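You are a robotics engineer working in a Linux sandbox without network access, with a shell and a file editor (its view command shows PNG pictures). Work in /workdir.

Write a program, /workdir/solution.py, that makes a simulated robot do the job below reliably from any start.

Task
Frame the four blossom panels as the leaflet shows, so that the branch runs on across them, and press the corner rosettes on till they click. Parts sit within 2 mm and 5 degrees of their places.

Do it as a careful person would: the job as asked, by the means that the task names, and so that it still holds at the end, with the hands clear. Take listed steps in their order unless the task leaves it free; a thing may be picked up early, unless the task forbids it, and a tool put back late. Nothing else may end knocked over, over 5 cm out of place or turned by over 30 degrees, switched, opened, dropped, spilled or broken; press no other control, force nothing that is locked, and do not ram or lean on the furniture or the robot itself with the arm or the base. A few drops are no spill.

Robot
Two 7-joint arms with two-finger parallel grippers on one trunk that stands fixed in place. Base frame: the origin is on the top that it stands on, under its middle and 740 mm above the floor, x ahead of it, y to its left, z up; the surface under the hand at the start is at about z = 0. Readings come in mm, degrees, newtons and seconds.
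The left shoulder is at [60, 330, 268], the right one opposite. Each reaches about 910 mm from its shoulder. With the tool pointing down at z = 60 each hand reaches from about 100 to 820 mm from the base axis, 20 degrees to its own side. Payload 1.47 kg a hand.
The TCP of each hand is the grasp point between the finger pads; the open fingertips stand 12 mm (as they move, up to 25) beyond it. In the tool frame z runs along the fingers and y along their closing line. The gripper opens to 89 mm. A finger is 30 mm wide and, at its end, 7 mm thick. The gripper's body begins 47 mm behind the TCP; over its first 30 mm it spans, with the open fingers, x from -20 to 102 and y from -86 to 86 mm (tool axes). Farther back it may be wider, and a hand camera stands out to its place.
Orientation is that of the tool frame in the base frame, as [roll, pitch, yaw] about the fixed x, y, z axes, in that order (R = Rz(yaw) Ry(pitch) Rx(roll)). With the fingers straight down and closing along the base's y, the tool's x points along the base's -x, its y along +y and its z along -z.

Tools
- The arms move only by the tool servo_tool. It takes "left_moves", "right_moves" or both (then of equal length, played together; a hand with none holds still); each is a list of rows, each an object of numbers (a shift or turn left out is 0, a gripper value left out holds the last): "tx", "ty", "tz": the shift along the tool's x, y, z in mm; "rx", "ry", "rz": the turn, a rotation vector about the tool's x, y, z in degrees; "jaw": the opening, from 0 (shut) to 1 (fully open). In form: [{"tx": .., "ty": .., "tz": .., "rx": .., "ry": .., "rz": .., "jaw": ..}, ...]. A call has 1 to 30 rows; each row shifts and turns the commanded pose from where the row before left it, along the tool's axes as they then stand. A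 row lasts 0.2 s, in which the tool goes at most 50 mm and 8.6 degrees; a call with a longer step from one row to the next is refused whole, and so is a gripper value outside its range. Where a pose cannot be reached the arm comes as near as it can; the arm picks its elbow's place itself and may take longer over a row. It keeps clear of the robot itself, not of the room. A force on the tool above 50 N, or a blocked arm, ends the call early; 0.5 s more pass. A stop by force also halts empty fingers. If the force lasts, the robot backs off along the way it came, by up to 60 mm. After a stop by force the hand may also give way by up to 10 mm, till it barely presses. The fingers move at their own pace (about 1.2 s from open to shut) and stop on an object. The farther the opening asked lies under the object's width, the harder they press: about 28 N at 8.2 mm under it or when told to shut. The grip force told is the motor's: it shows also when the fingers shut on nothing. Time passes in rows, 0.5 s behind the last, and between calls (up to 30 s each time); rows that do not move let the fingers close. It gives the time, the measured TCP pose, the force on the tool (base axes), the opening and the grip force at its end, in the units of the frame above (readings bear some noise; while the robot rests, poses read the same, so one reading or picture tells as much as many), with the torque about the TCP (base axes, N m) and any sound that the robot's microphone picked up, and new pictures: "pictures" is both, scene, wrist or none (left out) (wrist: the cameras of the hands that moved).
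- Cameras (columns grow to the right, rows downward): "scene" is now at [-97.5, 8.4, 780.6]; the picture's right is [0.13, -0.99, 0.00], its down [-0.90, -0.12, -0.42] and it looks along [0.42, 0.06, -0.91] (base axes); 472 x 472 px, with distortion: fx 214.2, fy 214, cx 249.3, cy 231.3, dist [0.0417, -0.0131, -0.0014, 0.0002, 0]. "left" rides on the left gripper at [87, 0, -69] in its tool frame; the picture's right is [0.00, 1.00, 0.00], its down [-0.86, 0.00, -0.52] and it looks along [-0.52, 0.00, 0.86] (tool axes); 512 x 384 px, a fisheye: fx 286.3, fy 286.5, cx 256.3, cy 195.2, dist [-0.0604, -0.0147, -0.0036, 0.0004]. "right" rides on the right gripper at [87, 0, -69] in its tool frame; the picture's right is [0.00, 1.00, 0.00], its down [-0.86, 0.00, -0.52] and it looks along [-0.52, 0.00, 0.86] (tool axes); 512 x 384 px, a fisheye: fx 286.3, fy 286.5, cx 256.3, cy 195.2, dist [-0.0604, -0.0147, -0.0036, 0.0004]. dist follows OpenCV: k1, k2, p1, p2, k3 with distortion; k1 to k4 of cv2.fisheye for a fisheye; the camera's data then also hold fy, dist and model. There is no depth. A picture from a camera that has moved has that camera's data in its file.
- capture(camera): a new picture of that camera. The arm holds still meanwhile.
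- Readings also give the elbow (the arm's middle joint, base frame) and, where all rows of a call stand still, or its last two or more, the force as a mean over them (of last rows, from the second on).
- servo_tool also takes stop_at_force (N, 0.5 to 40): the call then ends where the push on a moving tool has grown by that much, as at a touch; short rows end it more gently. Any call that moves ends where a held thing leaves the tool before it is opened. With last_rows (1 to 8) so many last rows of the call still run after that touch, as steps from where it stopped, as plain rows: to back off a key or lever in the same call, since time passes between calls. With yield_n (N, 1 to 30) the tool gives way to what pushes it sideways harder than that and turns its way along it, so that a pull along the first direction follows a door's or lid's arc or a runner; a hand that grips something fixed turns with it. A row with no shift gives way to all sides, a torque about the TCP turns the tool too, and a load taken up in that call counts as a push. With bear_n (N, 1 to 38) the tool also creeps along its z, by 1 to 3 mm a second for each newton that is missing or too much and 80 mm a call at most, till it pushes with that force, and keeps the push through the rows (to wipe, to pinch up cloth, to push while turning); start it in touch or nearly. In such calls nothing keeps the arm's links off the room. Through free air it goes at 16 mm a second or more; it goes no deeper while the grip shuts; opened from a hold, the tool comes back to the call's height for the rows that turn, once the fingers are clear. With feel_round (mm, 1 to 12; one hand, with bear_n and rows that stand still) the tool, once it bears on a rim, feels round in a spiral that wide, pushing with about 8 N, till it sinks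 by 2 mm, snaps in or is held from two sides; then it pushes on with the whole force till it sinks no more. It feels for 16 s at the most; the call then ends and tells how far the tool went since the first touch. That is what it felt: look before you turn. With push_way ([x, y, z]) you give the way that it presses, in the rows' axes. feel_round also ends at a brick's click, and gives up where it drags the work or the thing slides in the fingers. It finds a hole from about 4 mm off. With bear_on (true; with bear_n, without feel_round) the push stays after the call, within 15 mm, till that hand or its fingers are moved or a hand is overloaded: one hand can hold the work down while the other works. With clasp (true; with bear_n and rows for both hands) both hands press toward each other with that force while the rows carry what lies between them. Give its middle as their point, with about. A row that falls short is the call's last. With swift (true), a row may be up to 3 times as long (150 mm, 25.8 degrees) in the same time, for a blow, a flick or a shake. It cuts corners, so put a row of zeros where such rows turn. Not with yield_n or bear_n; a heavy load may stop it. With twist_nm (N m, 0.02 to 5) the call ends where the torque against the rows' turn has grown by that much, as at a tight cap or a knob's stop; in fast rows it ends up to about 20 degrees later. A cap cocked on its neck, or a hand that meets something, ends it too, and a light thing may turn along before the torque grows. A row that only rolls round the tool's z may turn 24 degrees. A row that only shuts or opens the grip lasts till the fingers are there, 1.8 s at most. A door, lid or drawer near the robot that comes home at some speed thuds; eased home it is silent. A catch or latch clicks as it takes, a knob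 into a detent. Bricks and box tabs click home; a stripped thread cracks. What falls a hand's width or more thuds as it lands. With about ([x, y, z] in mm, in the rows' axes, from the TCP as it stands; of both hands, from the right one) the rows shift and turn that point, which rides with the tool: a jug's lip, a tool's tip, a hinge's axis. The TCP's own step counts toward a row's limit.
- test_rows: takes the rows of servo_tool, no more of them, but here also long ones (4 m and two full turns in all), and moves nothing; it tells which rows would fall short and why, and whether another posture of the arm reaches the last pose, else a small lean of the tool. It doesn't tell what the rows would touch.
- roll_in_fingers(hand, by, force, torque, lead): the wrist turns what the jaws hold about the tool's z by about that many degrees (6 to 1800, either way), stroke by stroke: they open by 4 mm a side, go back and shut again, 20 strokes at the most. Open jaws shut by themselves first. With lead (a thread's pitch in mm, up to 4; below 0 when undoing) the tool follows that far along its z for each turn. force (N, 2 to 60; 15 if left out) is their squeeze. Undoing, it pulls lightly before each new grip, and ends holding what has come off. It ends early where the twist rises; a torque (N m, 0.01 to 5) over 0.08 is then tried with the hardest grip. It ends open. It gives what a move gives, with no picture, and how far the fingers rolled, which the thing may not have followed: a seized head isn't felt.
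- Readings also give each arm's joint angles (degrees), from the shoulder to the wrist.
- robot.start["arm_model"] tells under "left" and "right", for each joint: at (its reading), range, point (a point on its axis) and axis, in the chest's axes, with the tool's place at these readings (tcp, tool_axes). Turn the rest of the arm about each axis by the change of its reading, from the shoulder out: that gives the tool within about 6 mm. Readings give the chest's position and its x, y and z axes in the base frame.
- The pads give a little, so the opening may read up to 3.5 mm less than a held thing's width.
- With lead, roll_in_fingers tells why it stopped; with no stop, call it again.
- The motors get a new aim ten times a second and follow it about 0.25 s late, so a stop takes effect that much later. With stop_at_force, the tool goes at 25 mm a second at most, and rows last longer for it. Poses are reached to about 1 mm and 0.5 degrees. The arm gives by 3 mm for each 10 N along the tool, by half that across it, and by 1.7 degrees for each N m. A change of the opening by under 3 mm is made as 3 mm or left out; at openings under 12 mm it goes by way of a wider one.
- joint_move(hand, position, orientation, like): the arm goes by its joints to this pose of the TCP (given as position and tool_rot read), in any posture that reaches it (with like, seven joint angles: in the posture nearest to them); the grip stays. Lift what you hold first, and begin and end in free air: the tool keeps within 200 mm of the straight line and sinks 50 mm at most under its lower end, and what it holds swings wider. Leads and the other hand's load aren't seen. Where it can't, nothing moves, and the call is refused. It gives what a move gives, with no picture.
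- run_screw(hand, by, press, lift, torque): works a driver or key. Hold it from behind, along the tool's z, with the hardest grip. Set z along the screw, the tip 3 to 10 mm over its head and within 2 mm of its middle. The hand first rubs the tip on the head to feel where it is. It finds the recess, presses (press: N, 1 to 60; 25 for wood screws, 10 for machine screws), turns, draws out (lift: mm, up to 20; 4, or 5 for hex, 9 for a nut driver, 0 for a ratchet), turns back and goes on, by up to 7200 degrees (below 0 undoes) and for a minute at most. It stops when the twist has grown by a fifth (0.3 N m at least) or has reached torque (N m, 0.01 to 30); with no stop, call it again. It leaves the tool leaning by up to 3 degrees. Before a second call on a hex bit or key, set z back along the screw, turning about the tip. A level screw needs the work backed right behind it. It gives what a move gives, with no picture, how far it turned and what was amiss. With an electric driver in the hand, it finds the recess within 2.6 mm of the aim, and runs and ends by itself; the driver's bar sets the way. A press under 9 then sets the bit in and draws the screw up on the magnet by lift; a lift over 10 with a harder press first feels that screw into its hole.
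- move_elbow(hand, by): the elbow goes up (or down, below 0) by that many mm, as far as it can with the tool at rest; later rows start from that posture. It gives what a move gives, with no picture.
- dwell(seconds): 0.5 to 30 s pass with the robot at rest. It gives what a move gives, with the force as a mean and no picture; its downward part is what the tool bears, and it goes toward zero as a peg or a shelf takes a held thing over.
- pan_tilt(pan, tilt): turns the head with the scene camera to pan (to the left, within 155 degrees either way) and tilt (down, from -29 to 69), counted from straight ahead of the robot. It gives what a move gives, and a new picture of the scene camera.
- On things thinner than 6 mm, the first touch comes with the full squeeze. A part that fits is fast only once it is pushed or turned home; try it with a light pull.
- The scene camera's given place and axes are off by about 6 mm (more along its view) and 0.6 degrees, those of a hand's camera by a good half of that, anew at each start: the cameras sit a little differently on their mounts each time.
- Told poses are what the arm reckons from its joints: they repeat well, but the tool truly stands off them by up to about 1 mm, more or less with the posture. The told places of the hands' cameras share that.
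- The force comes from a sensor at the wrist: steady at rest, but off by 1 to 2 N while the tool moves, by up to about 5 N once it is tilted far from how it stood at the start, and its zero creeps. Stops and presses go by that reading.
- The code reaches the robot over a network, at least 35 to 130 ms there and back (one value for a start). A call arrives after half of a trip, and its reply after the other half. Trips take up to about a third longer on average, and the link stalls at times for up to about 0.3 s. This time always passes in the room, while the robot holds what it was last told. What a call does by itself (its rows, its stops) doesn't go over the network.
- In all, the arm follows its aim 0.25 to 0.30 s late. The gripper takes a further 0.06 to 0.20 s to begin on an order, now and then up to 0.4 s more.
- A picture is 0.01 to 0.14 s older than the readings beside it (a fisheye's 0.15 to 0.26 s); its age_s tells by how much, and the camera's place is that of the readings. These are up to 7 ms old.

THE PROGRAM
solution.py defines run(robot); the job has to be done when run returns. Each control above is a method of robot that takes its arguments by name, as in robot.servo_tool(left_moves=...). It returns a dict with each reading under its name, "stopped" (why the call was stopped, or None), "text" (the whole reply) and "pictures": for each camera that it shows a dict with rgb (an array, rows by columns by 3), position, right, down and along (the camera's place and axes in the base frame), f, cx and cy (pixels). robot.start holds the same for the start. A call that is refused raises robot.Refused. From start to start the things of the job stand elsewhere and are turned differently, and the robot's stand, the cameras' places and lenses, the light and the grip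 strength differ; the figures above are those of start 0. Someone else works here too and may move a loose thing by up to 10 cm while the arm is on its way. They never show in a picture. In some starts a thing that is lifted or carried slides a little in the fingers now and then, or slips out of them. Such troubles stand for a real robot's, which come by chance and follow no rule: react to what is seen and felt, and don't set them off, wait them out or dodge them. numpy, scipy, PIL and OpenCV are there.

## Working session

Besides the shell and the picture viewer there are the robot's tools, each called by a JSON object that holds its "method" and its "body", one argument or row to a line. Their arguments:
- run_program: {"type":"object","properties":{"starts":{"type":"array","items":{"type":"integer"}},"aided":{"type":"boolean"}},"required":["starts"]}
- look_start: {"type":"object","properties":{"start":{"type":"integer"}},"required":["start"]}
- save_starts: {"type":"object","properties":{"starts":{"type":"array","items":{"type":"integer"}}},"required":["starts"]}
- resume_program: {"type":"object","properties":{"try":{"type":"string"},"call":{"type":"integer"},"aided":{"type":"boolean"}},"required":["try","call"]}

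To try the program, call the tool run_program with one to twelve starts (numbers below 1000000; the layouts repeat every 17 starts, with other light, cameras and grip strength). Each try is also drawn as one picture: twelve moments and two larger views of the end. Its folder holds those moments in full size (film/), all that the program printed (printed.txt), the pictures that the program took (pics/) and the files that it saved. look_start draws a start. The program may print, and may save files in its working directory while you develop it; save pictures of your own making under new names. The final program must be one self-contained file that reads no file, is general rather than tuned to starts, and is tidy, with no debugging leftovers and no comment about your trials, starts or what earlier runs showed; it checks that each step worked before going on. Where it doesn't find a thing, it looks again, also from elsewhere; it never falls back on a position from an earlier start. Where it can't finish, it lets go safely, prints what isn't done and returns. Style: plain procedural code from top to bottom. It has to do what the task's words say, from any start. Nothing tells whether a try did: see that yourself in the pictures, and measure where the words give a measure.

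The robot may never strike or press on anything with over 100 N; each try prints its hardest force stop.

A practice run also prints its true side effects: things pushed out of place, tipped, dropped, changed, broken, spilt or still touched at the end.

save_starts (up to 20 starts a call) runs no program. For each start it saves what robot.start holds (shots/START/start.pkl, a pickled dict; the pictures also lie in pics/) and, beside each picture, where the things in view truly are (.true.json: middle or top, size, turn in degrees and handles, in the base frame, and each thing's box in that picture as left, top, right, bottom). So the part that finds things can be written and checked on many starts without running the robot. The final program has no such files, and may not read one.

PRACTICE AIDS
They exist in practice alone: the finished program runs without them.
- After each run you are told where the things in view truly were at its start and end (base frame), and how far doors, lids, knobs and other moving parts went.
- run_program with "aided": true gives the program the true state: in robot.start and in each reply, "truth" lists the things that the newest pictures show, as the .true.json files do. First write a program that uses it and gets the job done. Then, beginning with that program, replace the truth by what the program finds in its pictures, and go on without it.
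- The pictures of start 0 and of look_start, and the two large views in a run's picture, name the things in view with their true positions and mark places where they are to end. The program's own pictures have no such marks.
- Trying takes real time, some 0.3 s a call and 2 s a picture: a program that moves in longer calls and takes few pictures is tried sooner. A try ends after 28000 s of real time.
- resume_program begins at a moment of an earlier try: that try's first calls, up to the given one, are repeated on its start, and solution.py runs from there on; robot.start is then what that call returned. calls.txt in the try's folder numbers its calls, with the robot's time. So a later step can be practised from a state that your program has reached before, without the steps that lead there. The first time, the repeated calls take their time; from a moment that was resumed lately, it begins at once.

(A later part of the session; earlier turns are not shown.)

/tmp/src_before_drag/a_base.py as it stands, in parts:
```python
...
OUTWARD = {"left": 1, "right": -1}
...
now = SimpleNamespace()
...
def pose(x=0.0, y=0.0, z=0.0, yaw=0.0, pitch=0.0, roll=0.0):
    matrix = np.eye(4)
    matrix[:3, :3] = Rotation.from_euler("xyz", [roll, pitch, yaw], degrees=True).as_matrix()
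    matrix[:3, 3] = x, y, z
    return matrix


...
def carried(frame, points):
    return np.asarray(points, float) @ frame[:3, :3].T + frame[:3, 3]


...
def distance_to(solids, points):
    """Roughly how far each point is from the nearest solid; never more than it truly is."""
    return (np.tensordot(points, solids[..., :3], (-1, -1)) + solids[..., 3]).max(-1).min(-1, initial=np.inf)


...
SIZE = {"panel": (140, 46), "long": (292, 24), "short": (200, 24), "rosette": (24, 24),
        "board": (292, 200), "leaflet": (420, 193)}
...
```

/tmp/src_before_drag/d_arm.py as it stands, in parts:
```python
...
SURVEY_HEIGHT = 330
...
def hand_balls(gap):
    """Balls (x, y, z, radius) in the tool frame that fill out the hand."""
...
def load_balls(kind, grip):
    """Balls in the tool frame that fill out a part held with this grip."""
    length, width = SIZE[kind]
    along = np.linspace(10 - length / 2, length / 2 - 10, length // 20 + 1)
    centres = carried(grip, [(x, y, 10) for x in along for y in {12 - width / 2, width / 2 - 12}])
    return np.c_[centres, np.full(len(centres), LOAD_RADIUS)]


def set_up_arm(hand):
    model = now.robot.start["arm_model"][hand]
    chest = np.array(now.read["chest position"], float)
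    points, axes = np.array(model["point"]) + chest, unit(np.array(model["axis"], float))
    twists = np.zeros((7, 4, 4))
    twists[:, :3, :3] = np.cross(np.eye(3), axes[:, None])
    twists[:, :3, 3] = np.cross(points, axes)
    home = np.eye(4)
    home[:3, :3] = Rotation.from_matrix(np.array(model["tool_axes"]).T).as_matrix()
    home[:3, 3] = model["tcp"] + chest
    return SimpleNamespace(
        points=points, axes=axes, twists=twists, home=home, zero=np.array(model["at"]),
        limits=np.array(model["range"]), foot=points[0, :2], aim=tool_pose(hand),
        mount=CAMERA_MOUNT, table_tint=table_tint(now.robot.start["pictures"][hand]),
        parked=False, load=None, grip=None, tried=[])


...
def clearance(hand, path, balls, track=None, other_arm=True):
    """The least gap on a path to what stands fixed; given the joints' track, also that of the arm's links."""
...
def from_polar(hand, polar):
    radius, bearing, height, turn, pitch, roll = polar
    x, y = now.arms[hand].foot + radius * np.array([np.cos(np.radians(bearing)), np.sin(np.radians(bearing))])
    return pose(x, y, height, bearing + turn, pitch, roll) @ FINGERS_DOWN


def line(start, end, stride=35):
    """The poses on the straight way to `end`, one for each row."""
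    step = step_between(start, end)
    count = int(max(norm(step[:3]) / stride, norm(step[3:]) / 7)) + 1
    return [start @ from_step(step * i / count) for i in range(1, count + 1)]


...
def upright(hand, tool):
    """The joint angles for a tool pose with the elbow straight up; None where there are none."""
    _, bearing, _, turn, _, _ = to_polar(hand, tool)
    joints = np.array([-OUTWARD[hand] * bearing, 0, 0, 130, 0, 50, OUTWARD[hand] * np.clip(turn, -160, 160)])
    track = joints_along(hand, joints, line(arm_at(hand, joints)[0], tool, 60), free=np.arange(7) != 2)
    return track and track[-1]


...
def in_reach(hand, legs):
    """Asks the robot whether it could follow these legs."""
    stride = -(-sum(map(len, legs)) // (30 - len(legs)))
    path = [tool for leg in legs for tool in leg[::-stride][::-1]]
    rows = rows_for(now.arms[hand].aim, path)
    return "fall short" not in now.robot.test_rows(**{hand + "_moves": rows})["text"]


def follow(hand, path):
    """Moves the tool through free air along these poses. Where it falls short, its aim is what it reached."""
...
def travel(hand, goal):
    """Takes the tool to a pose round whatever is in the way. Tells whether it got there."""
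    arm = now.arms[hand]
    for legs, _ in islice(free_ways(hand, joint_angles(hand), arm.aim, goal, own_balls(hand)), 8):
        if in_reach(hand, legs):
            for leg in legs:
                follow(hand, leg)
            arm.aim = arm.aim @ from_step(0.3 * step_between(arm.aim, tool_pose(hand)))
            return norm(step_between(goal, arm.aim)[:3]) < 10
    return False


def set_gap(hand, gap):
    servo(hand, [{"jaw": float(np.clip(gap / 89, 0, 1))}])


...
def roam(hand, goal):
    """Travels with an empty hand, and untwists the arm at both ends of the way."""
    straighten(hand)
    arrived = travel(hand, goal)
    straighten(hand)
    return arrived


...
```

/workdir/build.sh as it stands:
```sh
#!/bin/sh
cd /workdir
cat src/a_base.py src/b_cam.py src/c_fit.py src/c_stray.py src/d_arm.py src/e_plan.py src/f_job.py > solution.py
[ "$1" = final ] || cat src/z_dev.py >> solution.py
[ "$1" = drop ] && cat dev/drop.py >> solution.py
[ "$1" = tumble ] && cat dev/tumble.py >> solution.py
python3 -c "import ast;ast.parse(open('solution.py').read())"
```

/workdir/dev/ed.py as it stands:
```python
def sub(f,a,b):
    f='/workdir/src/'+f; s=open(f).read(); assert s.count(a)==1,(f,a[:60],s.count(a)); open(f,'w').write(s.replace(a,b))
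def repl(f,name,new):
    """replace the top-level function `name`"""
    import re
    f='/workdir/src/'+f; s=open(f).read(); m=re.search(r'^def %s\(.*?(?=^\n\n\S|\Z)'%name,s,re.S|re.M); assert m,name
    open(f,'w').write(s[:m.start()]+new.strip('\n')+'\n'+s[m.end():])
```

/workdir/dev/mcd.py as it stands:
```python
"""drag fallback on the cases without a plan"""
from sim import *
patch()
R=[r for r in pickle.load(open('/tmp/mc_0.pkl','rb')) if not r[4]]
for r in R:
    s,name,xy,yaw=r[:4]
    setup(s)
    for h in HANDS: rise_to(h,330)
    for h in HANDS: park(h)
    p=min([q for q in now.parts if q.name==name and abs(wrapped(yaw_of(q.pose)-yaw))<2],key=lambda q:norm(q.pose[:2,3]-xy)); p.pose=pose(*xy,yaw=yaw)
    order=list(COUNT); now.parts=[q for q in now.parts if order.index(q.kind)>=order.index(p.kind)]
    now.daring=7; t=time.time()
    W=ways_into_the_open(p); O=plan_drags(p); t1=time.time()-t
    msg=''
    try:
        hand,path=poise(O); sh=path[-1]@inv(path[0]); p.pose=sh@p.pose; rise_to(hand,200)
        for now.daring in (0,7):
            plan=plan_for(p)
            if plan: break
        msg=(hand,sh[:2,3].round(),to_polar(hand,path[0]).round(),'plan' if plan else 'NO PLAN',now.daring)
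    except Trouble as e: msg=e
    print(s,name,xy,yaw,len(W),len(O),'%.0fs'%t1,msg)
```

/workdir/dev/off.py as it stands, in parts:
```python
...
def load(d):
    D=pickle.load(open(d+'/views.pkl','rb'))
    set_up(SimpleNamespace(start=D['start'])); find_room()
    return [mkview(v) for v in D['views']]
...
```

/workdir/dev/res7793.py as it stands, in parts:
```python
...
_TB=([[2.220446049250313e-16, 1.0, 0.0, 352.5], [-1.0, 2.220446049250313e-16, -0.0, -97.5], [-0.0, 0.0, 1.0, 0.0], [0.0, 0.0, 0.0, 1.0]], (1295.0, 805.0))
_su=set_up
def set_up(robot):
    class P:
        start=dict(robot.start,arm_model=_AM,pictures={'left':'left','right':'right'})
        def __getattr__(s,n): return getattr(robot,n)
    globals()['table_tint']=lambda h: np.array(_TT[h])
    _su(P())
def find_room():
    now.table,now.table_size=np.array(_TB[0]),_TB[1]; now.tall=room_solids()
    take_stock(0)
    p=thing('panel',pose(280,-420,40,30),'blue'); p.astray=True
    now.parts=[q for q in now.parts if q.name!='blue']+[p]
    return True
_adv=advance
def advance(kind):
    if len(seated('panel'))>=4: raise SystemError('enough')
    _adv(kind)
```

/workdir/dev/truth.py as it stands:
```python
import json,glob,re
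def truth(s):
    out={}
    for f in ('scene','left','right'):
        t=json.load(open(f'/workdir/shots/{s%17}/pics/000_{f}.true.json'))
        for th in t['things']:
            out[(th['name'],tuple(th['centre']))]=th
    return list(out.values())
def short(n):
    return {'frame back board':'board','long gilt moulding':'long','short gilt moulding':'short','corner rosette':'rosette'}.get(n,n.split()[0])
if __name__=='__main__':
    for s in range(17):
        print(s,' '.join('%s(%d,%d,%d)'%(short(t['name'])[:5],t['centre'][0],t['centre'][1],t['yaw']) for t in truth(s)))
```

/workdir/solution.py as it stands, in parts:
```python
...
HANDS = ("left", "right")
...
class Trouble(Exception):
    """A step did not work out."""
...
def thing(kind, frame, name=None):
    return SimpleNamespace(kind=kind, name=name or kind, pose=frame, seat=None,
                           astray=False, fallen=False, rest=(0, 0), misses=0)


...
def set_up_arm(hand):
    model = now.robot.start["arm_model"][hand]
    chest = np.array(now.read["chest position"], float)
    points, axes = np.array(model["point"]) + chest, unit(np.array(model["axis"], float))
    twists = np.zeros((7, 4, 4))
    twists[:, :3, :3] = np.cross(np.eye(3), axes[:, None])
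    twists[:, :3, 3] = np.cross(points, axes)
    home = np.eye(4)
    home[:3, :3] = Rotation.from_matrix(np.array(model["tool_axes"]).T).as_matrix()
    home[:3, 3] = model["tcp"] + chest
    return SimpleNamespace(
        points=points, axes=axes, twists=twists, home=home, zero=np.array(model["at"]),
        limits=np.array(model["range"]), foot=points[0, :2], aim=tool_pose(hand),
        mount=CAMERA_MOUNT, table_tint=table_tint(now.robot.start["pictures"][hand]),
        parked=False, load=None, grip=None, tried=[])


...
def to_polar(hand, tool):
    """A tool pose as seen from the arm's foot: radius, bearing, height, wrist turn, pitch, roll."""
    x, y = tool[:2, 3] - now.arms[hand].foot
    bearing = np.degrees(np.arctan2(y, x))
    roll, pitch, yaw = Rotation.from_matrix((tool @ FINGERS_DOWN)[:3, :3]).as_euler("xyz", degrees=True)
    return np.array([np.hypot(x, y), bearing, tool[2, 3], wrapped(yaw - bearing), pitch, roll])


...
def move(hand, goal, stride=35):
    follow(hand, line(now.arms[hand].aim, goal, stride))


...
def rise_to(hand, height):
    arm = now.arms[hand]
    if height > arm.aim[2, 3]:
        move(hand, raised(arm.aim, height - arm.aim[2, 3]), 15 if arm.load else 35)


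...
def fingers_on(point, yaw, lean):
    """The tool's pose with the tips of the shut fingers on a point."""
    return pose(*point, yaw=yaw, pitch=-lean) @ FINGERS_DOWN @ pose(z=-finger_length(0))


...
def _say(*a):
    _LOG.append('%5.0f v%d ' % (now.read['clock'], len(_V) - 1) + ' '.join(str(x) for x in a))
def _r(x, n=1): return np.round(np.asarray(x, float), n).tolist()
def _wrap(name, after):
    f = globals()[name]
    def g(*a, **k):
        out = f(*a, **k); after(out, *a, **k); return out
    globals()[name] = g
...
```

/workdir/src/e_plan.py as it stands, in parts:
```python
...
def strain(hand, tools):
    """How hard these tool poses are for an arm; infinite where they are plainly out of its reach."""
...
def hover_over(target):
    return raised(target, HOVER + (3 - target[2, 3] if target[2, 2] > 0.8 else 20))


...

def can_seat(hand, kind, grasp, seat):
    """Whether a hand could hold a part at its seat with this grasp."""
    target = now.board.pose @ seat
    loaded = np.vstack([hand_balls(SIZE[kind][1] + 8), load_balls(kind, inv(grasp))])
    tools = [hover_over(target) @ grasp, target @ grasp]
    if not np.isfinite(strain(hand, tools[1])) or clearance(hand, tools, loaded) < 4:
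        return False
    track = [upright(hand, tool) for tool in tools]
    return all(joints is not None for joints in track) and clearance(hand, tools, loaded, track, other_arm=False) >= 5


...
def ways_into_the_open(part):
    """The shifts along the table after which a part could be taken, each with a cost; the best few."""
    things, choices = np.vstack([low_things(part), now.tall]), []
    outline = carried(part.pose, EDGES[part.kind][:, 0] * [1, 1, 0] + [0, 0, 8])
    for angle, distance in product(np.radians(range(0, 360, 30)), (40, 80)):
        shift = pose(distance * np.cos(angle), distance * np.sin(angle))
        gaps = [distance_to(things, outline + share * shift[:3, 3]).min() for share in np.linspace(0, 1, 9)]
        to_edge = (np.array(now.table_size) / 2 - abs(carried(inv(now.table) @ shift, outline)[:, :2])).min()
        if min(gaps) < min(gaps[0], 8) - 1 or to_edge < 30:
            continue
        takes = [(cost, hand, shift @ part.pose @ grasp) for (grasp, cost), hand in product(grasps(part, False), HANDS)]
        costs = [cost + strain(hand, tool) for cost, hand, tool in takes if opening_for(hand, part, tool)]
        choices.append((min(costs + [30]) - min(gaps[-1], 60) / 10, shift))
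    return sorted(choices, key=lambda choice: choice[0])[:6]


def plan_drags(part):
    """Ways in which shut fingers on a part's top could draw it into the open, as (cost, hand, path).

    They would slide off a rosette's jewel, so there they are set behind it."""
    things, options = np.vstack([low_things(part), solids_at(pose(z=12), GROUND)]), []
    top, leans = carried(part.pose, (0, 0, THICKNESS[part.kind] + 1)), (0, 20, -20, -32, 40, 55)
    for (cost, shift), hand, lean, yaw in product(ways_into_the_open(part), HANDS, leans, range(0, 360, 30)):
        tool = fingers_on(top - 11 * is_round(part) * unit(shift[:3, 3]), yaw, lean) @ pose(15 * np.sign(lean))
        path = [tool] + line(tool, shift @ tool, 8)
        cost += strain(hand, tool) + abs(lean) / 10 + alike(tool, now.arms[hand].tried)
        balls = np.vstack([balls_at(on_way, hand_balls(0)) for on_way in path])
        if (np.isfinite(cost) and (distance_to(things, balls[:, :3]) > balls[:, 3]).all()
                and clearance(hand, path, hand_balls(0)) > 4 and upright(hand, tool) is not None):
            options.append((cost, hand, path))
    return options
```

View /workdir/runs/051_start14/film.png

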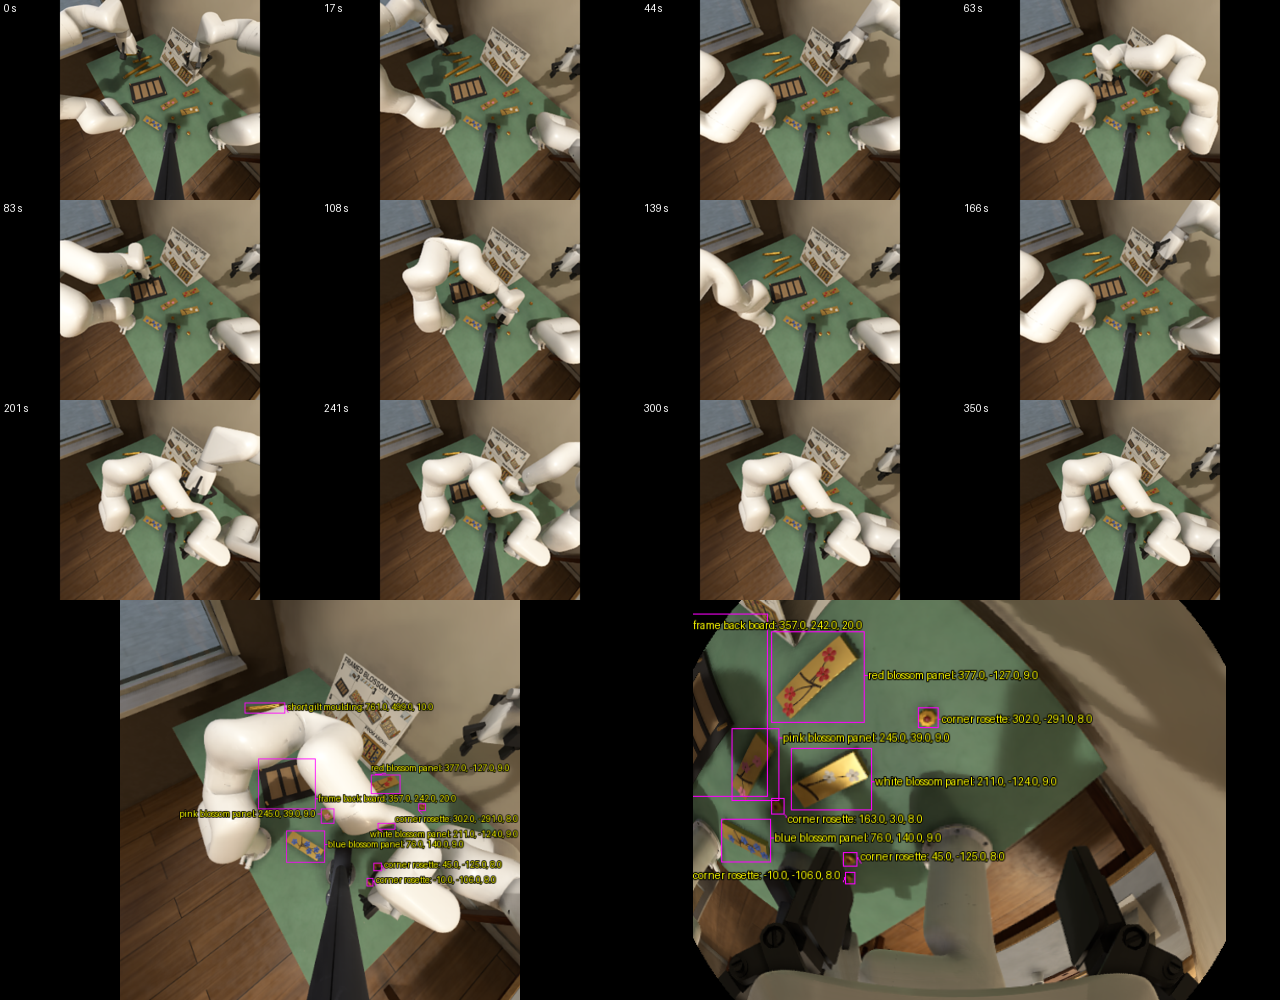

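```bash
cd /workdir && grep -lE "no travel (left \[260.0, -20.0|right \[260.0, 20.0), 330" runs/*/log.txt | tr '\n' ' '; echo; ls runs/*/log.txt | wc -l; for f in $(grep -lE "no travel (left \[260.0, -20.0|right \[260.0, 20.0), 330" runs/0[2-4]*/log.txt); do echo $f $(grep -cE "no travel (left \[260.0, -20.0|right \[260.0, 20.0), 330" $f) $(tail -1 $f); done
```

```text
runs/013_start3/log.txt runs/016_start102/log.txt runs/017_start102/log.txt runs/019_start116/log.txt runs/022_start130/log.txt runs/023_start126/log.txt runs/036_start184/log.txt runs/051_start14/log.txt 
118
runs/022_start130/log.txt 1 1181 v156 END cpu 79 {'panel': 4, 'long': 2, 'short': 2, 'rosette': 4}
runs/023_start126/log.txt 1 746 v52 END cpu 92 {'panel': 0, 'long': 0, 'short': 0, 'rosette': 0}
runs/036_start184/log.txt 2 22 v1 END cpu 0 {'panel': 0, 'long': 0, 'short': 0, 'rosette': 0}
```

```bash
cd /workdir && export PYTHONPATH=dev:$PYTHONPATH OMP_NUM_THREADS=1 && python3 - <<'EOF'
from ed import *
sub('d_arm.py','parked=False, load=None, grip=None, tried=[])','parked=False, load=None, grip=None, tried=[], way_back=[])')
sub('d_arm.py','''        if in_reach(hand, legs):
            for leg in legs:
''','''        if in_reach(hand, legs):
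            arm.way_back = sum(legs, [arm.aim])[::-1]
            for leg in legs:
''')
repl('d_arm.py','park','''def back_out(hand):
    """Takes an empty hand that is hemmed in back along the way it last came by."""
    arm = now.arms[hand]
    way, arm.way_back = arm.way_back, []
    if way:
        set_gap(hand, 0)
        follow(hand, line(arm.aim, way[0]) + way[1:])


def park(hand):
    """Folds an arm up on its own side, out of the other's way."""
    if now.arms[hand].parked:
        return
    daring, now.daring = now.daring, 0
    places = [from_polar(hand, [radius, OUTWARD[hand] * bearing, SURVEY_HEIGHT, 0, 0, 0])
              for bearing, radius in ((70, 270), (40, 260), (15, 260), (0, 260), (-20, 260))]
    for _ in range(2):
        if any(roam(hand, place) for place in places):
            break
        back_out(hand)
    now.arms[hand].parked, now.daring = True, daring
''')
repl('e_plan.py','can_seat','''def can_hold(hand, tools, balls):
    """Whether an arm could take up these tool poses with its elbow up, clear of what stands fixed."""
    if not np.isfinite(strain(hand, tools[-1])) or clearance(hand, tools, balls) < 4:
        return False
    track = [upright(hand, tool) for tool in tools]
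    return all(joints is not None for joints in track) and clearance(hand, tools, balls, track, other_arm=False) >= 5


def can_seat(hand, kind, grasp, seat):
    """Whether a hand could hold a part at its seat with this grasp."""
    target = now.board.pose @ seat
    loaded = np.vstack([hand_balls(SIZE[kind][1] + 8), load_balls(kind, inv(grasp))])
    return can_hold(hand, [hover_over(target) @ grasp, target @ grasp], loaded)
''')
sub('e_plan.py','''        if (np.isfinite(cost) and (distance_to(things, balls[:, :3]) > balls[:, 3]).all()
                and clearance(hand, path, hand_balls(0)) > 4 and upright(hand, tool) is not None):
''','''        if (np.isfinite(cost) and (distance_to(things, balls[:, :3]) > balls[:, 3]).all()
                and can_hold(hand, path[::5], hand_balls(0))):
''')
sub('e_plan.py','path = [tool] + line(tool, shift @ tool, 8)','path = [pose(*share * shift[:3, 3]) @ tool for share in np.linspace(0, 1, 11)]')
sub('e_plan.py','''        choices.append((min(costs + [30]) - min(gaps[-1], 60) / 10, shift))
''','''        openness = min(gaps[-1], 60) + min(distance_to(now.tall, carried(shift, outline)).min(), 150)
        choices.append((min(costs + [30]) - openness / 10, shift))
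''')
EOF
./build.sh && python3 dev/mcd.py
```

```text
0 long [288.0, 307.0] -3 6 311 4s ('right', array([ 35., -20.]), array([677.,  70.,  45., -10.,   0.,  -0.]), 'plan', 0)
1 rosette [79.0, -1.0] -94 6 54 4s ('left', array([80.,  0.]), array([326., -87.,  38., -63., -55.,  -0.]), 'plan', 0)
2 short [402.0, 450.0] -179 6 325 5s ('left', array([40., 69.]), array([362.,  19.,  45.,  11.,   0.,  -0.]), 'plan', 0)
4 pink [158.0, -286.0] -86 6 48 4s ('left', array([80., -0.]), array([624., -81.,  45., 111.,  32.,  -0.]), 'plan', 0)
4 pink [156.0, -299.0] -86 6 37 4s ('left', array([80., -0.]), array([636., -81.,  45., 111.,  32.,  -0.]), 'plan', 0)
5 white [559.0, -150.0] -174 6 411 6s ('right', array([-40., -69.]), array([530.,  20.,  41.,  10.,   0.,  -0.]), 'plan', 0)
6 rosette [150.0, -313.0] 16 6 15 3s ('left', array([ 69., -40.]), array([642., -83.,  41., 113.,  32.,  -0.]), 'plan', 0)
9 long [365.0, 486.0] 2 6 295 3s ('left', array([-69.,  40.]), array([343.,  27.,  45.,   3.,   0.,  -0.]), 'plan', 0)
10 rosette [465.0, -281.0] 112 6 0 2s no way to get the fingertips there
13 rosette [75.0, -15.0] 7 6 26 3s ('left', array([ -0., -80.]), array([335., -87.,  40., -93., -40.,  -0.]), 'plan', 0)
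14 short [810.0, 435.0] -73 6 108 5s ('left', array([-40.,  69.]), array([763.,   8.,  49.,  -8., -20.,  -0.]), 'NO PLAN', 7)
14 short [827.0, 475.0] -73 6 76 4s ('left', array([-69.,  40.]), array([786.,  11.,  49., -11., -20.,  -0.]), 'plan', 0)
14 short [776.0, 540.0] -73 6 105 4s ('left', array([-69.,  40.]), array([752.,  16.,  49.,  14., -20.,  -0.]), 'plan', 0)
16 red [680.0, -158.0] 169 6 95 3s ('right', array([-69., -40.]), array([643.,  16.,  41., -76.,   0.,  -0.]), 'plan', 0)
```

```bash
cd /workdir && cat > dev/wedge.py <<'EOF'
_wrap('back_out', lambda o, h: _say('BACKOUT', h, now.read[h + '_position']))
_po = poise
def poise(o):
    h, p = _po(o); len(p) > 1 and _say('POISE', h, _r(to_polar(h, p[0]), 0), _r((p[-1] - p[0])[:3, 3])); return h, p
_adv, _once = advance, []
def advance(kind):
    if not _once:
        _once.append(1)
        tool = fingers_on((35, -60, 30), -120, -20)
        h, p = poise([(0, 'left', [tool, pose(-69, -40) @ tool])])
        move(h, p[1], 8); rise_to(h, 100)
        raise Trouble('wedged')
    _adv(kind)
EOF
./build.sh && cat dev/wedge.py >> solution.py
```

```text
(no output)
```

{"method": "run_program", "body": {
  "starts": [184]
}}

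```text
start 184: the program ran to its end; ended at 770 s after 546 calls; force stops 0; side effects: none; picture: runs/052_start184/film.png
truly, at the start (base frame, mm): frame back board middle [357.0, 242.0, 20.0], turned 116.0 degrees; white blossom panel middle [211.0, -124.0, 9.0], turned -158.0 degrees; pink blossom panel middle [245.0, 39.0, 9.0], turned -139.0 degrees; red blossom panel middle [377.0, -127.0, 9.0], turned 31.0 degrees; blue blossom panel middle [76.0, 140.0, 9.0], turned -23.0 degrees; long gilt moulding middle [578.0, 284.0, 10.0], turned -50.0 degrees; short gilt moulding middle [761.0, 499.0, 10.0], turned -73.0 degrees; long gilt moulding middle [558.0, 400.0, 10.0], turned 142.0 degrees; short gilt moulding middle [700.0, 376.0, 10.0], turned -57.0 degrees; corner rosette middle [302.0, -291.0, 8.0], turned 56.0 degrees; corner rosette middle [45.0, -125.0, 8.0], turned 105.0 degrees; corner rosette middle [76.0, -53.0, 8.0], turned -77.0 degrees; corner rosette middle [137.0, -2.0, 8.0], turned 173.0 degrees; leaflet middle [650.0, -13.0, 133.0], turned -135.0 degrees
truly, at the end (base frame, mm): frame back board middle [357.0, 243.0, 20.0], turned 117.0 degrees; white blossom panel middle [316.0, 326.0, 18.0], turned -63.0 degrees; pink blossom panel middle [343.0, 270.0, 18.0], turned -63.0 degrees; red blossom panel middle [372.0, 215.0, 18.0], turned -63.0 degrees; blue blossom panel middle [396.0, 159.0, 18.0], turned -63.0 degrees; long gilt moulding middle [437.0, 282.0, 22.0], turned -63.0 degrees; short gilt moulding middle [297.0, 363.0, 22.0], turned -153.0 degrees; long gilt moulding middle [278.0, 204.0, 22.0], turned 116.0 degrees; short gilt moulding middle [417.0, 123.0, 22.0], turned 26.0 degrees; corner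 rosette middle [338.0, 84.0, 40.0], turned 118.0 degrees; corner rosette middle [376.0, 402.0, 40.0], turned -153.0 degrees; corner rosette middle [218.0, 324.0, 40.0], turned -157.0 degrees; corner rosette middle [496.0, 163.0, 40.0], turned 161.0 degrees
Trouble: no way to get the fingertips there
  770 v95 END cpu 44 {'panel': 4, 'long': 2, 'short': 2, 'rosette': 4}
```

```bash
cd /workdir && grep -E "POISE|BACKOUT|TROUBLE|!!|parts|PLAN short|TEST|no travel" runs/052_start184/log.txt | cut -c1-260 | head -50
```

```text
    0 v-1   no travel right [270.0, -70.0, 330.0, 0.0, 0.0, -0.0]
    0 v-1   no travel right [260.0, -40.0, 330.0, 0.0, 0.0, -0.0]
    0 v-1   no travel right [260.0, -15.0, 330.0, 0.0, 0.0, -0.0]
   44 v6   no travel right [400.0, 0.0, 330.0, 90.0, -28.0, -0.0]
   44 v6   no travel right [270.0, 0.0, 330.0, 90.0, -28.0, -0.0]
   44 v6   no travel right [400.0, -35.0, 330.0, 90.0, -28.0, -0.0]
   44 v6   no travel right [270.0, -35.0, 330.0, 90.0, -28.0, -0.0]
   44 v6   no travel right [400.0, -70.0, 330.0, 90.0, -28.0, -0.0]
   44 v6   no travel right [270.0, -70.0, 330.0, 90.0, -28.0, -0.0]
   66 v9   no travel right [270.0, -70.0, 330.0, 0.0, 0.0, -0.0]
   66 v9   no travel right [260.0, -40.0, 330.0, 0.0, 0.0, -0.0]
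   66 v9   no travel right [260.0, -15.0, 330.0, 0.0, 0.0, -0.0]
   93 v12 parts [('long', 558.0, 400.0, 1.0, -38), ('long', 578.0, 284.0, -1.0, -50), ('red', 376.0, -127.0, 0.0, 121), ('white', 210.0, -124.0, 0.0, -68), ('pink', 244.0, 39.0, 1.0, -49), ('blue', 76.0, 143.0, -0.0, 68), ('short', 700.0, 376.0, -0.0, -57), ('
  102 v12   no travel left [406.0, -95.0, 76.0, -25.0, 20.0, -0.0]
  102 v12 TROUBLE no way to get the fingertips there
  147 v18   no travel right [436.0, 23.0, 330.0, 90.0, -28.0, -0.0]
  152 v19   no travel right [436.0, -12.0, 330.0, 90.0, -28.0, -0.0]
  152 v19   no travel right [270.0, -12.0, 330.0, 90.0, -28.0, -0.0]
  152 v19   no travel right [436.0, -47.0, 330.0, 90.0, -28.0, -0.0]
  152 v19   no travel right [270.0, -47.0, 330.0, 90.0, -28.0, -0.0]
  152 v19   no travel right [436.0, -82.0, 330.0, 90.0, -28.0, -0.0]
  152 v19   no travel right [270.0, -82.0, 330.0, 90.0, -28.0, -0.0]
  152 v19 parts [('long', 559.0, 399.0, 0.0, -38), ('long', 577.0, 283.0, -0.0, -50), ('red', 377.0, -127.0, -0.0, 121), ('pink', 244.0, 40.0, 0.0, -49), ('white', 210.0, -124.0, -0.0, -68), ('blue', 76.0, 142.0, 0.0, 67), ('short', 701.0, 376.0, -0.0, -57), (
  199 v25   no travel right [270.0, -70.0, 330.0, 0.0, 0.0, -0.0]
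  199 v25   no travel right [260.0, -40.0, 330.0, 0.0, 0.0, -0.0]
  199 v25   no travel right [260.0, -15.0, 330.0, 0.0, 0.0, -0.0]
  289 v37   TEST ['right_moves'] 22 right hand would fall short: row 16, 17, 18, 19, 20, 21, 22 (row 16: the arm would meet the other arm; short by 18.0 mm and 2.0 degrees; another posture of the arm reaches the last pose)
  289 v37   TEST ['right_moves'] 27 right hand would fall short: row 20 (row 20: the arm would meet the other arm; short by 22.0 mm and 2.0 degrees; no clear posture reaches the last pose from here; it does with the tool turned by [6.0, 14.0, 0.0] degrees abou
  289 v37   TEST ['right_moves'] 20 right hand would fall short: row 16, 17, 18, 19, 20 (row 16: the arm would meet the other arm; short by 26.0 mm and 8.0 degrees; no clear posture reaches the last pose from here; it does with the tool turned by [6.0, 14.0, 0
  324 v43   no travel right [270.0, -70.0, 330.0, 0.0, 0.0, -0.0]
  324 v43   no travel right [260.0, -40.0, 330.0, 0.0, 0.0, -0.0]
  324 v43   no travel right [260.0, -15.0, 330.0, 0.0, 0.0, -0.0]
  411 v55 PLAN short [701.0, 376.0] ('direct', 0.6, 'left', 'gap', 39, 'shift', 14.0, 'pick', [649.0, 3.0, 36.0, -60.0, 0.0], 'put', [421.0, -29.0, 48.0, 55.0, 0.0])
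  451 v61 PLAN short [760.0, 499.0] ('direct', 2.6, 'left', 'gap', 39, 'shift', 14.0, 'pick', [719.0, 15.0, 36.0, 92.0, -0.0], 'put', [253.0, 9.0, 48.0, 18.0, -0.0])
  542 v74   !! right stopped in row 21 (right hand): the force on the tool changed by as much as was asked; the commanded pose now lies on the row's line, as far along as the tool got snap [339.5, 84.7, 71.9] 29
  543 v74   no travel right [270.0, -70.0, 330.0, 0.0, 0.0, -0.0]
  543 v74   no travel right [260.0, -40.0, 330.0, 0.0, 0.0, -0.0]
  543 v74   no travel right [260.0, -15.0, 330.0, 0.0, 0.0, -0.0]
  560 v75   no travel right [270.0, -70.0, 330.0, 0.0, 0.0, -0.0]
  560 v75   no travel right [260.0, -40.0, 330.0, 0.0, 0.0, -0.0]
  560 v75   no travel right [260.0, -15.0, 330.0, 0.0, 0.0, -0.0]
  619 v81   !! left stopped in row 20 (left hand): the force on the tool changed by as much as was asked; the commanded pose now lies on the row's line, as far along as the tool got snap [496.4, 161.6, 72.4] 29
  668 v87   !! left stopped in row 17 (left hand): the force on the tool changed by as much as was asked; the commanded pose now lies on the row's line, as far along as the tool got snap [377.6, 400.9, 72.2] 29
  763 v95   !! right stopped in row 23 (right hand): the force on the tool changed by as much as was asked; the commanded pose now lies on the row's line, as far along as the tool got snap [222.7, 320.6, 71.7] 29
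  764 v95   no travel right [270.0, -70.0, 330.0, 0.0, 0.0, -0.0]
  764 v95   no travel right [260.0, -40.0, 330.0, 0.0, 0.0, -0.0]
  764 v95   no travel right [260.0, -15.0, 330.0, 0.0, 0.0, -0.0]
```

```bash
cd /workdir && export PYTHONPATH=dev:$PYTHONPATH OMP_NUM_THREADS=1 && cat > dev/mkres.py <<'EOF'
"""footer that restores what was known at a view of an earlier dev run: mkres.py run clock"""
from off import *
d,t=sys.argv[1],float(sys.argv[2])
V=load(d); D=pickle.load(open(d+'/views.pkl','rb')); v=[v for v in V if v.clock<=t][-1]; st=v.state
L=lambda a: np.asarray(a).tolist()
print('_R='+repr(dict(am=D['start']['arm_model'],tt={h:L(now.arms[h].table_tint) for h in HANDS},table=L(now.table),size=[float(x) for x in now.table_size],tall=L(st['tall']),board=L(st['board']),mounts={h:L(m) for h,m in st['mounts'].items()},seated=[(p.kind,p.name,L(p.seat)) for p in st['parts'] if p.seat is not None])))
print('''_su=set_up
def set_up(robot):
    class P:
        start=dict(robot.start,arm_model=_R['am'],pictures={'left':'left','right':'right'})
        def __getattr__(s,n): return getattr(robot,n)
    globals()['table_tint']=lambda h: np.array(_R['tt'][h])
    _su(P())
def find_room():
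    now.table,now.table_size,now.tall=np.array(_R['table']),_R['size'],np.array(_R['tall']); now.leaflet=now.tall[-1:]
    now.board,now.calibrated=thing('board',np.array(_R['board'])),True
    for h in HANDS: now.arms[h].mount=np.array(_R['mounts'][h])
    for k,n,s in _R['seated']:
        p=thing(k,now.board.pose@np.array(s),n); p.seat=np.array(s); now.parts.append(p)
    return True
_po = poise
def poise(o):
    h, p = _po(o); len(p) > 1 and _say('POISE', h, _r(to_polar(h, p[0]), 0), _r((p[-1] - p[0])[:3, 3])); return h, p
''')
EOF
./build.sh && python3 dev/mkres.py runs/049_start184 575 > /tmp/res.py && cat /tmp/res.py >> solution.py && awk '$0 ~ /57[0-9]\./' runs/049_start184/calls.txt | head -12
```

```text
403 570.3 s servo_tool
404 570.4 s test_rows
405 572.5 s servo_tool
406 573.8 s joint_move
407 574.6 s servo_tool
```

{"method": "resume_program", "body": {
  "try": "049_start184",
  "call": 407
}}

```text
start 184: the program ran to its end; ended at 1075 s after 348 calls; force stops 0; side effects: none; picture: runs/053_start184/film.png
truly, at the start (base frame, mm): frame back board middle [357.0, 242.0, 20.0], turned 116.0 degrees; white blossom panel middle [211.0, -124.0, 9.0], turned -158.0 degrees; pink blossom panel middle [245.0, 39.0, 9.0], turned -139.0 degrees; red blossom panel middle [377.0, -127.0, 9.0], turned 31.0 degrees; blue blossom panel middle [76.0, 140.0, 9.0], turned -23.0 degrees; long gilt moulding middle [578.0, 284.0, 10.0], turned -50.0 degrees; short gilt moulding middle [761.0, 499.0, 10.0], turned -73.0 degrees; long gilt moulding middle [558.0, 400.0, 10.0], turned 142.0 degrees; short gilt moulding middle [700.0, 376.0, 10.0], turned -57.0 degrees; corner rosette middle [302.0, -291.0, 8.0], turned 56.0 degrees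; corner rosette middle [45.0, -125.0, 8.0], turned 105.0 degrees; corner rosette middle [76.0, -53.0, 8.0], turned -77.0 degrees; corner rosette middle [137.0, -2.0, 8.0], turned 173.0 degrees; leaflet middle [650.0, -13.0, 133.0], turned -135.0 degrees
truly, at the end (base frame, mm): frame back board middle [357.0, 242.0, 20.0], turned 117.0 degrees; white blossom panel middle [316.0, 325.0, 18.0], turned -63.0 degrees; pink blossom panel middle [343.0, 269.0, 18.0], turned -64.0 degrees; red blossom panel middle [372.0, 214.0, 18.0], turned -63.0 degrees; blue blossom panel middle [397.0, 157.0, 18.0], turned -63.0 degrees; long gilt moulding middle [436.0, 281.0, 22.0], turned -63.0 degrees; short gilt moulding middle [297.0, 361.0, 22.0], turned -153.0 degrees; long gilt moulding middle [278.0, 202.0, 22.0], turned 117.0 degrees; short gilt moulding middle [417.0, 121.0, 22.0], turned 27.0 degrees; corner rosette middle [338.0, 82.0, 40.0], turned 116.0 degrees; corner rosette middle [376.0, 401.0, 40.0], turned -152.0 degrees; corner rosette middle [219.0, 322.0, 40.0], turned 164.0 degrees; corner rosette middle [496.0, 161.0, 40.0], turned 161.0 degrees
Trouble: the rosette will not click
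 1075 v51 END cpu 37 {'panel': 4, 'long': 2, 'short': 2, 'rosette': 4}
```

```bash
cd /workdir && grep -vE "no travel|elbow|  fit" runs/053_start184/log.txt | cut -c1-250 | head -90
```

```text
  617 v6 parts [('short', 769.0, 554.0, -0.0, -74), ('rosette', 136.0, -2.0, -0.0, -153), ('rosette', 75.0, -54.0, -0.0, -133), ('rosette', 44.0, -124.0, -0.0, -121), ('rosette', 302.0, -292.0, -0.0, -146)]
  617 v6 PLAN short [769.0, 554.0] None
  617 v6 PLAN short [769.0, 554.0] None
  639 v6 POISE left [749.0, 18.0, 49.0, 12.0, -20.0, -0.0] [-80.0, 0.0, 0.0]
  642 v6   lower 18.0 True [774.7, 556.6, 48.3] F [0.2, 0.2, 1.9] 
  689 v13 parts [('short', 697.0, 553.0, -0.0, -82), ('rosette', 136.0, -2.0, -0.0, -135), ('rosette', 75.0, -53.0, -0.0, -124), ('rosette', 44.0, -125.0, -0.0, -115), ('rosette', 302.0, -292.0, -0.0, -149)]
  697 v13 PLAN short [697.0, 553.0] ('direct', 2.1, 'left', 'gap', 39, 'shift', 14.0, 'pick', [677.0, 20.0, 36.0, 77.0, -0.0], 'put', [253.0, 8.0, 49.0, 18.0, -0.0])
  714 v14   lower 40.0 False [695.7, 566.3, 35.2] F [0.2, 0.6, 1.6] 
  716 v14   grip left
  730 v17   line_up [-0.03, 0.58, -0.29, 0.22, 0.02, 0.19]
  732 v17   lower 8.5 False [310.8, 367.0, 60.7] F [0.7, 1.2, 0.9] 
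  736 v17   rock False [309.2, 367.7, 52.3] F [0.7, -2.7, 1.7]
  736 v18   off_seat short [0.7, 4.8] [-0.0, -0.2, 4.5, -0.1, 0.2, 0.3]
  740 v19   off_seat short [1.2, 1.2] [-0.1, 0.8, 0.5, 0.0, 0.4, 0.3]
  740 v19 DONE short
  746 v19 PLAN rosette [302.0, -292.0] ('direct', 1.1, 'right', 'gap', 39, 'shift', 0.0, 'pick', [245.0, 9.0, 27.0, -23.0, 0.0], 'put', [496.0, 56.0, 59.0, -7.0, -0.0])
  760 v20   lower 40.0 False [300.3, -290.9, 26.6] F [-0.3, -0.2, 0.2] 
  762 v20   grip right
  772 v23   line_up [0.23, -0.2, -0.41, 0.26, -0.13, -0.13]
  774 v23   lower 10.0 False [338.2, 82.1, 60.1] F [-1.7, -2.3, 5.3] 
  775 v24   off_seat rosette [0.7, 3.5] [-0.4, -0.7, 3.4, 0.3, -0.1, -0.2]
  790 v25   !! right stopped in row 20 (right hand): the force on the tool changed by as much as was asked; the commanded pose now lies on the row's line, as far along as the tool got snap [340.3, 84.1, 71.8] 29
  790 v25   lower 43.0 True [340.3, 84.1, 71.8] F [0.1, 0.2, 1.3] snap
  791 v25   press (np.float64(48.03773881261385), 'snap')
  791 v25 DONE rosette
  797 v25 PLAN rosette [136.0, -2.0] ('direct', 0.6, 'left', 'gap', 39, 'shift', 0.0, 'pick', [341.0, -77.0, 27.0, 32.0, 0.0], 'put', [468.0, -21.0, 59.0, -20.0, 0.0])
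  811 v26 PLAN rosette [136.0, -2.0] ('direct', 0.1, 'left', 'gap', 39, 'shift', 0.0, 'pick', [340.0, -77.0, 27.0, 46.0, 0.0], 'put', [468.0, -21.0, 59.0, -20.0, 0.0])
  823 v27   lower 40.0 False [135.9, -2.5, 26.4] F [0.2, 0.7, 1.3] 
  824 v27   grip left
  834 v30   line_up [0.05, 0.6, -0.49, 0.14, 0.22, -0.06]
  836 v30   lower 10.0 False [495.2, 160.6, 59.8] F [-1.6, 1.8, 6.4] 
  837 v31   off_seat rosette [0.8, 2.9] [0.6, 0.8, 2.9, 0.0, 0.2, -0.1]
  852 v32   !! left stopped in row 20 (left hand): the force on the tool changed by as much as was asked; the commanded pose now lies on the row's line, as far along as the tool got snap [497.0, 159.9, 72.6] 29
  852 v32   lower 43.0 True [497.0, 159.9, 72.6] F [0.4, 1.4, 3.2] snap
  853 v32   press (np.float64(48.25349955275604), 'snap')
  853 v32 DONE rosette
  853 v32 PLAN rosette [44.0, -125.0] ('direct', 0.1, 'left', 'gap', 39, 'shift', 0.0, 'pick', [455.0, -92.0, 27.0, 22.0, -0.0], 'put', [324.0, 12.0, 59.0, -8.0, -0.0])
  860 v33 PLAN rosette [44.0, -124.0] ('direct', 0.1, 'left', 'gap', 39, 'shift', 0.0, 'pick', [455.0, -92.0, 27.0, -6.0, 0.0], 'put', [324.0, 12.0, 59.0, -8.0, -0.0])
  872 v34   lower 40.0 False [44.5, -124.6, 26.8] F [0.2, 0.8, 1.8] 
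  873 v34   grip left
  885 v37   line_up [0.22, 0.22, -0.89, -0.09, 0.09, 0.38]
  887 v37   lower 10.0 False [375.2, 399.9, 59.7] F [-1.1, 0.8, 6.2] 
  888 v38   off_seat rosette [0.9, 2.7] [0.9, 0.7, 2.7, 0.0, -0.0, 0.1]
  901 v39   !! left stopped in row 17 (left hand): the force on the tool changed by as much as was asked; the commanded pose now lies on the row's line, as far along as the tool got snap [376.1, 399.8, 72.1] 29
  901 v39   lower 43.0 True [376.1, 399.8, 72.1] F [-1.3, 0.3, 5.7] snap
  902 v39   press (np.float64(47.96561654695739), 'snap')
  902 v39 DONE rosette
  902 v39 PLAN rosette [75.0, -53.0] ('relay', 5.6, 'left', 'gap', 39, 'shift', 8.0, 'pick', [392.0, -88.0, 30.0, 8.0, 12.0], 'put', [362.0, -73.0, 30.0, 13.0, 12.0])
  914 v40 PLAN rosette [76.0, -52.0] ('relay', 5.6, 'left', 'gap', 39, 'shift', 8.0, 'pick', [391.0, -88.0, 30.0, -15.0, 12.0], 'put', [361.0, -74.0, 30.0, -31.0, 12.0])
  930 v41   lower 40.0 False [75.3, -60.5, 31.3] F [0.1, 0.8, 1.8] 
  932 v41   grip left
  942 v42   lower 27.0 False [160.2, -16.8, 32.3] F [-0.6, 2.3, 7.5] 
  956 v42 PLAN rosette [162.0, -9.0] ('direct', 4.5, 'right', 'gap', 39, 'shift', 0.0, 'pick', [337.0, 72.0, 30.0, 3.0, 12.0], 'put', [669.0, 76.0, 61.0, -117.0, 12.0])
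  973 v43   lower 40.0 False [162.7, -9.6, 31.1] F [-0.5, -0.2, 0.1] 
  975 v43   grip right
  989 v46   line_up [-0.21, -0.22, -0.12, -0.03, -0.07, -0.04]
  991 v46   lower 10.0 False [218.0, 322.4, 64.9] F [0.2, -1.5, 2.4] 
  992 v47   off_seat rosette [0.2, 3.2] [-0.2, -0.2, 3.2, -0.0, -0.0, 0.1]
 1005 v48   lower 43.0 True [223.1, 320.4, 72.7] F [0.2, -1.2, 2.1] 
 1006 v48   press (np.float64(49.1590311729757), '')
 1015 v48   lower 43.0 True [222.7, 320.2, 72.7] F [0.6, -1.9, 2.5] 
 1016 v48   press (np.float64(49.1590311729757), '')
 1016 v48 TROUBLE the rosette will not click
 1018 v48   TEST ['right_moves'] 15 right hand would fall short: row 1, 2, 3, 4, 5, 6, 7, 8, 9, 10, 11, 14, 15 (row 1: the arm would meet the other arm; short by 29.0 mm and 0.0 degrees; no clear posture reaches the last pose from here; it does with 
 1018 v48   TEST ['right_moves'] 15 right hand would fall short: row 1, 2, 3, 4, 5, 6, 7, 8, 9, 10, 11, 14, 15 (row 1: the arm would meet the other arm; short by 25.0 mm and 0.0 degrees; no clear posture reaches the last pose from here; it does with 
 1018 v48   TEST ['right_moves'] 21 right hand would fall short: row 1, 2, 3, 4, 5, 6, 7, 8, 9, 10, 11, 12, 13, 16, 17 (row 1: the arm would meet the other arm; short by 29.0 mm and 0.0 degrees; no clear posture reaches the last pose from here; it do
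 1018 v48   TEST ['right_moves'] 15 right hand would fall short: row 1, 2, 3, 4, 5, 6, 7, 8, 9, 10, 11, 14, 15 (row 1: the arm would meet the other arm; short by 29.0 mm and 0.0 degrees; no clear posture reaches the last pose from here; it does with 
 1018 v48   TEST ['right_moves'] 15 right hand would fall short: row 1, 2, 3, 4, 5, 6, 7, 8, 9, 10, 11, 14, 15 (row 1: the arm would meet the other arm; short by 25.0 mm and 0.0 degrees; no clear posture reaches the last pose from here; it does with 
 1018 v48   TEST ['right_moves'] 21 right hand would fall short: row 1, 2, 3, 4, 5, 6, 7, 8, 9, 10, 11, 12, 13, 16, 17 (row 1: the arm would meet the other arm; short by 29.0 mm and 0.0 degrees; no clear posture reaches the last pose from here; it do
 1018 v48   TEST ['right_moves'] 15 right hand would fall short: row 1, 2, 3, 4, 5, 6, 7, 8, 9, 10, 11, 14, 15 (row 1: the arm would meet the other arm; short by 29.0 mm and 0.0 degrees; no clear posture reaches the last pose from here; it does with 
 1018 v48   TEST ['right_moves'] 15 right hand would fall short: row 1, 2, 3, 4, 5, 6, 7, 8, 9, 10, 11, 14, 15 (row 1: the arm would meet the other arm; short by 25.0 mm and 0.0 degrees; no clear posture reaches the last pose from here; it does with 
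 1046 v51 LOCATE rosette 0.42 (0, 0) [217.6, 321.6, 34.5] [-3.9, 6.6, 119.3] 3
 1066 v51   !! left stopped in row 17 (left hand): the force on the tool changed by as much as was asked; the commanded pose now lies on the row's line, as far along as the tool got snap [229.5, 326.3, 69.8] 29
 1066 v51   lower 43.0 True [229.5, 326.3, 69.8] F [-0.3, 0.3, 5.0] snap
 1066 v51   press (np.float64(46.93137142719695), 'snap')
 1075 v51 END cpu 37 {'panel': 4, 'long': 2, 'short': 2, 'rosette': 4}
```

```bash
cd /workdir && grep -h "  press" runs/0[1-5]*/log.txt | grep -c snap; grep -B1 "  press" runs/0[1-5]*/log.txt | grep -v "^--" | grep -v snap | cut -c1-160; grep -h "  press" runs/0[1-5]*/log.txt | grep snap | sed -E 's/.*float64\(([0-9.]+)\).*/\1/' | python3 -c "
import sys,numpy as np
a=np.array([float(x) for x in sys.stdin]); print(len(a),np.percentile(a,[0,5,25,50,75,95,100]).round(2))"
```

```text
303
runs/015_start3/log.txt-  338 v45   lower 26.0 True [358.5, -110.8, 55.2] F [-0.5, 0.7, 0.1] 
runs/015_start3/log.txt:  340 v45   press (np.float64(30.23263810590138), '')
runs/015_start3/log.txt-  394 v51   lower 26.0 True [400.9, 63.0, 55.1] F [-0.4, 0.6, 0.7] 
runs/015_start3/log.txt:  395 v51   press (np.float64(30.346211699962694), '')
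runs/015_start3/log.txt-  454 v57   lower 26.0 True [198.2, 10.8, 55.9] F [0.4, 0.0, 0.7] 
runs/015_start3/log.txt:  455 v57   press (np.float64(31.57174887343068), '')
runs/015_start3/log.txt-  504 v63   lower 26.0 True [462.1, -52.8, 56.1] F [0.2, 0.4, 1.1] 
runs/015_start3/log.txt:  505 v63   press (np.float64(31.345155806303694), '')
runs/016_start102/log.txt-  515 v78   lower 26.0 True [177.8, 134.6, 55.6] F [0.0, 0.0, 1.0] 
runs/016_start102/log.txt:  516 v78   press (np.float64(31.02023739178385), '')
runs/017_start102/log.txt-  939 v119   lower 26.0 False [190.9, 219.5, 74.3] F [-2.3, -8.2, 28.1] 
runs/017_start102/log.txt:  940 v119   press (np.float64(50.19859267316501), '')
runs/017_start102/log.txt-  964 v119   lower 26.0 False [190.2, 218.6, 73.9] F [-2.5, -12.4, 29.6] 
runs/017_start102/log.txt:  965 v119   press (np.float64(49.79859267316502), '')
runs/019_start116/log.txt-  707 v89   lower 43.0 True [226.0, 327.2, 68.0] F [0.0, -1.5, 3.1] 
runs/019_start116/log.txt:  708 v89   press (np.float64(44.229494812859116), '')
runs/019_start116/log.txt-  733 v89   lower 43.0 False [230.7, 334.5, 60.2] F [3.6, 4.5, 24.8] 
runs/019_start116/log.txt:  734 v89   press (np.float64(36.42949481285912), '')
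runs/019_start116/log.txt-  947 v95   lower 43.0 True [223.6, 304.4, 68.1] F [0.2, 0.3, 2.4] 
runs/019_start116/log.txt:  948 v95   press (np.float64(46.05547271331804), '')
runs/019_start116/log.txt-  978 v95   lower 43.0 True [226.8, 304.5, 67.2] F [0.2, 0.3, 3.1] 
runs/019_start116/log.txt:  978 v95   press (np.float64(45.15547271331805), '')
runs/020_start120/log.txt- 3710 v368   lower 43.0 False [236.3, 294.0, 65.0] F [-10.2, 4.4, 28.0] 
runs/020_start120/log.txt: 3712 v368   press (np.float64(40.35693974691026), '')
runs/020_start127/log.txt- 3296 v366   lower 43.0 True [243.2, 83.0, 71.9] F [-0.4, 0.4, 2.3] 
runs/020_start127/log.txt: 3297 v366   press (np.float64(47.30982178663237), '')
runs/031_start170/log.txt- 1137 v138   lower 43.0 True [191.4, 220.0, 72.8] F [0.7, -1.0, 3.9] 
runs/031_start170/log.txt: 1138 v138   press (np.float64(48.67082549327465), '')
runs/049_start221/log.txt- 1269 v153   lower 43.0 True [360.8, 208.3, 71.4] F [-0.5, 0.2, 1.2] 
runs/049_start221/log.txt: 1270 v153   press (np.float64(46.49797973882653), '')
runs/049_start221/log.txt- 1280 v153   lower 43.0 True [362.8, 209.9, 71.5] F [-1.4, -1.1, 2.0] 
runs/049_start221/log.txt: 1281 v153   press (np.float64(46.597979738826524), '')
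runs/053_start184/log.txt- 1005 v48   lower 43.0 True [223.1, 320.4, 72.7] F [0.2, -1.2, 2.1] 
runs/053_start184/log.txt: 1006 v48   press (np.float64(49.1590311729757), '')
runs/053_start184/log.txt- 1015 v48   lower 43.0 True [222.7, 320.2, 72.7] F [0.6, -1.9, 2.5] 
runs/053_start184/log.txt: 1016 v48   press (np.float64(49.1590311729757), '')
303 [43.85 46.17 47.01 47.31 47.58 48.   48.46]
```

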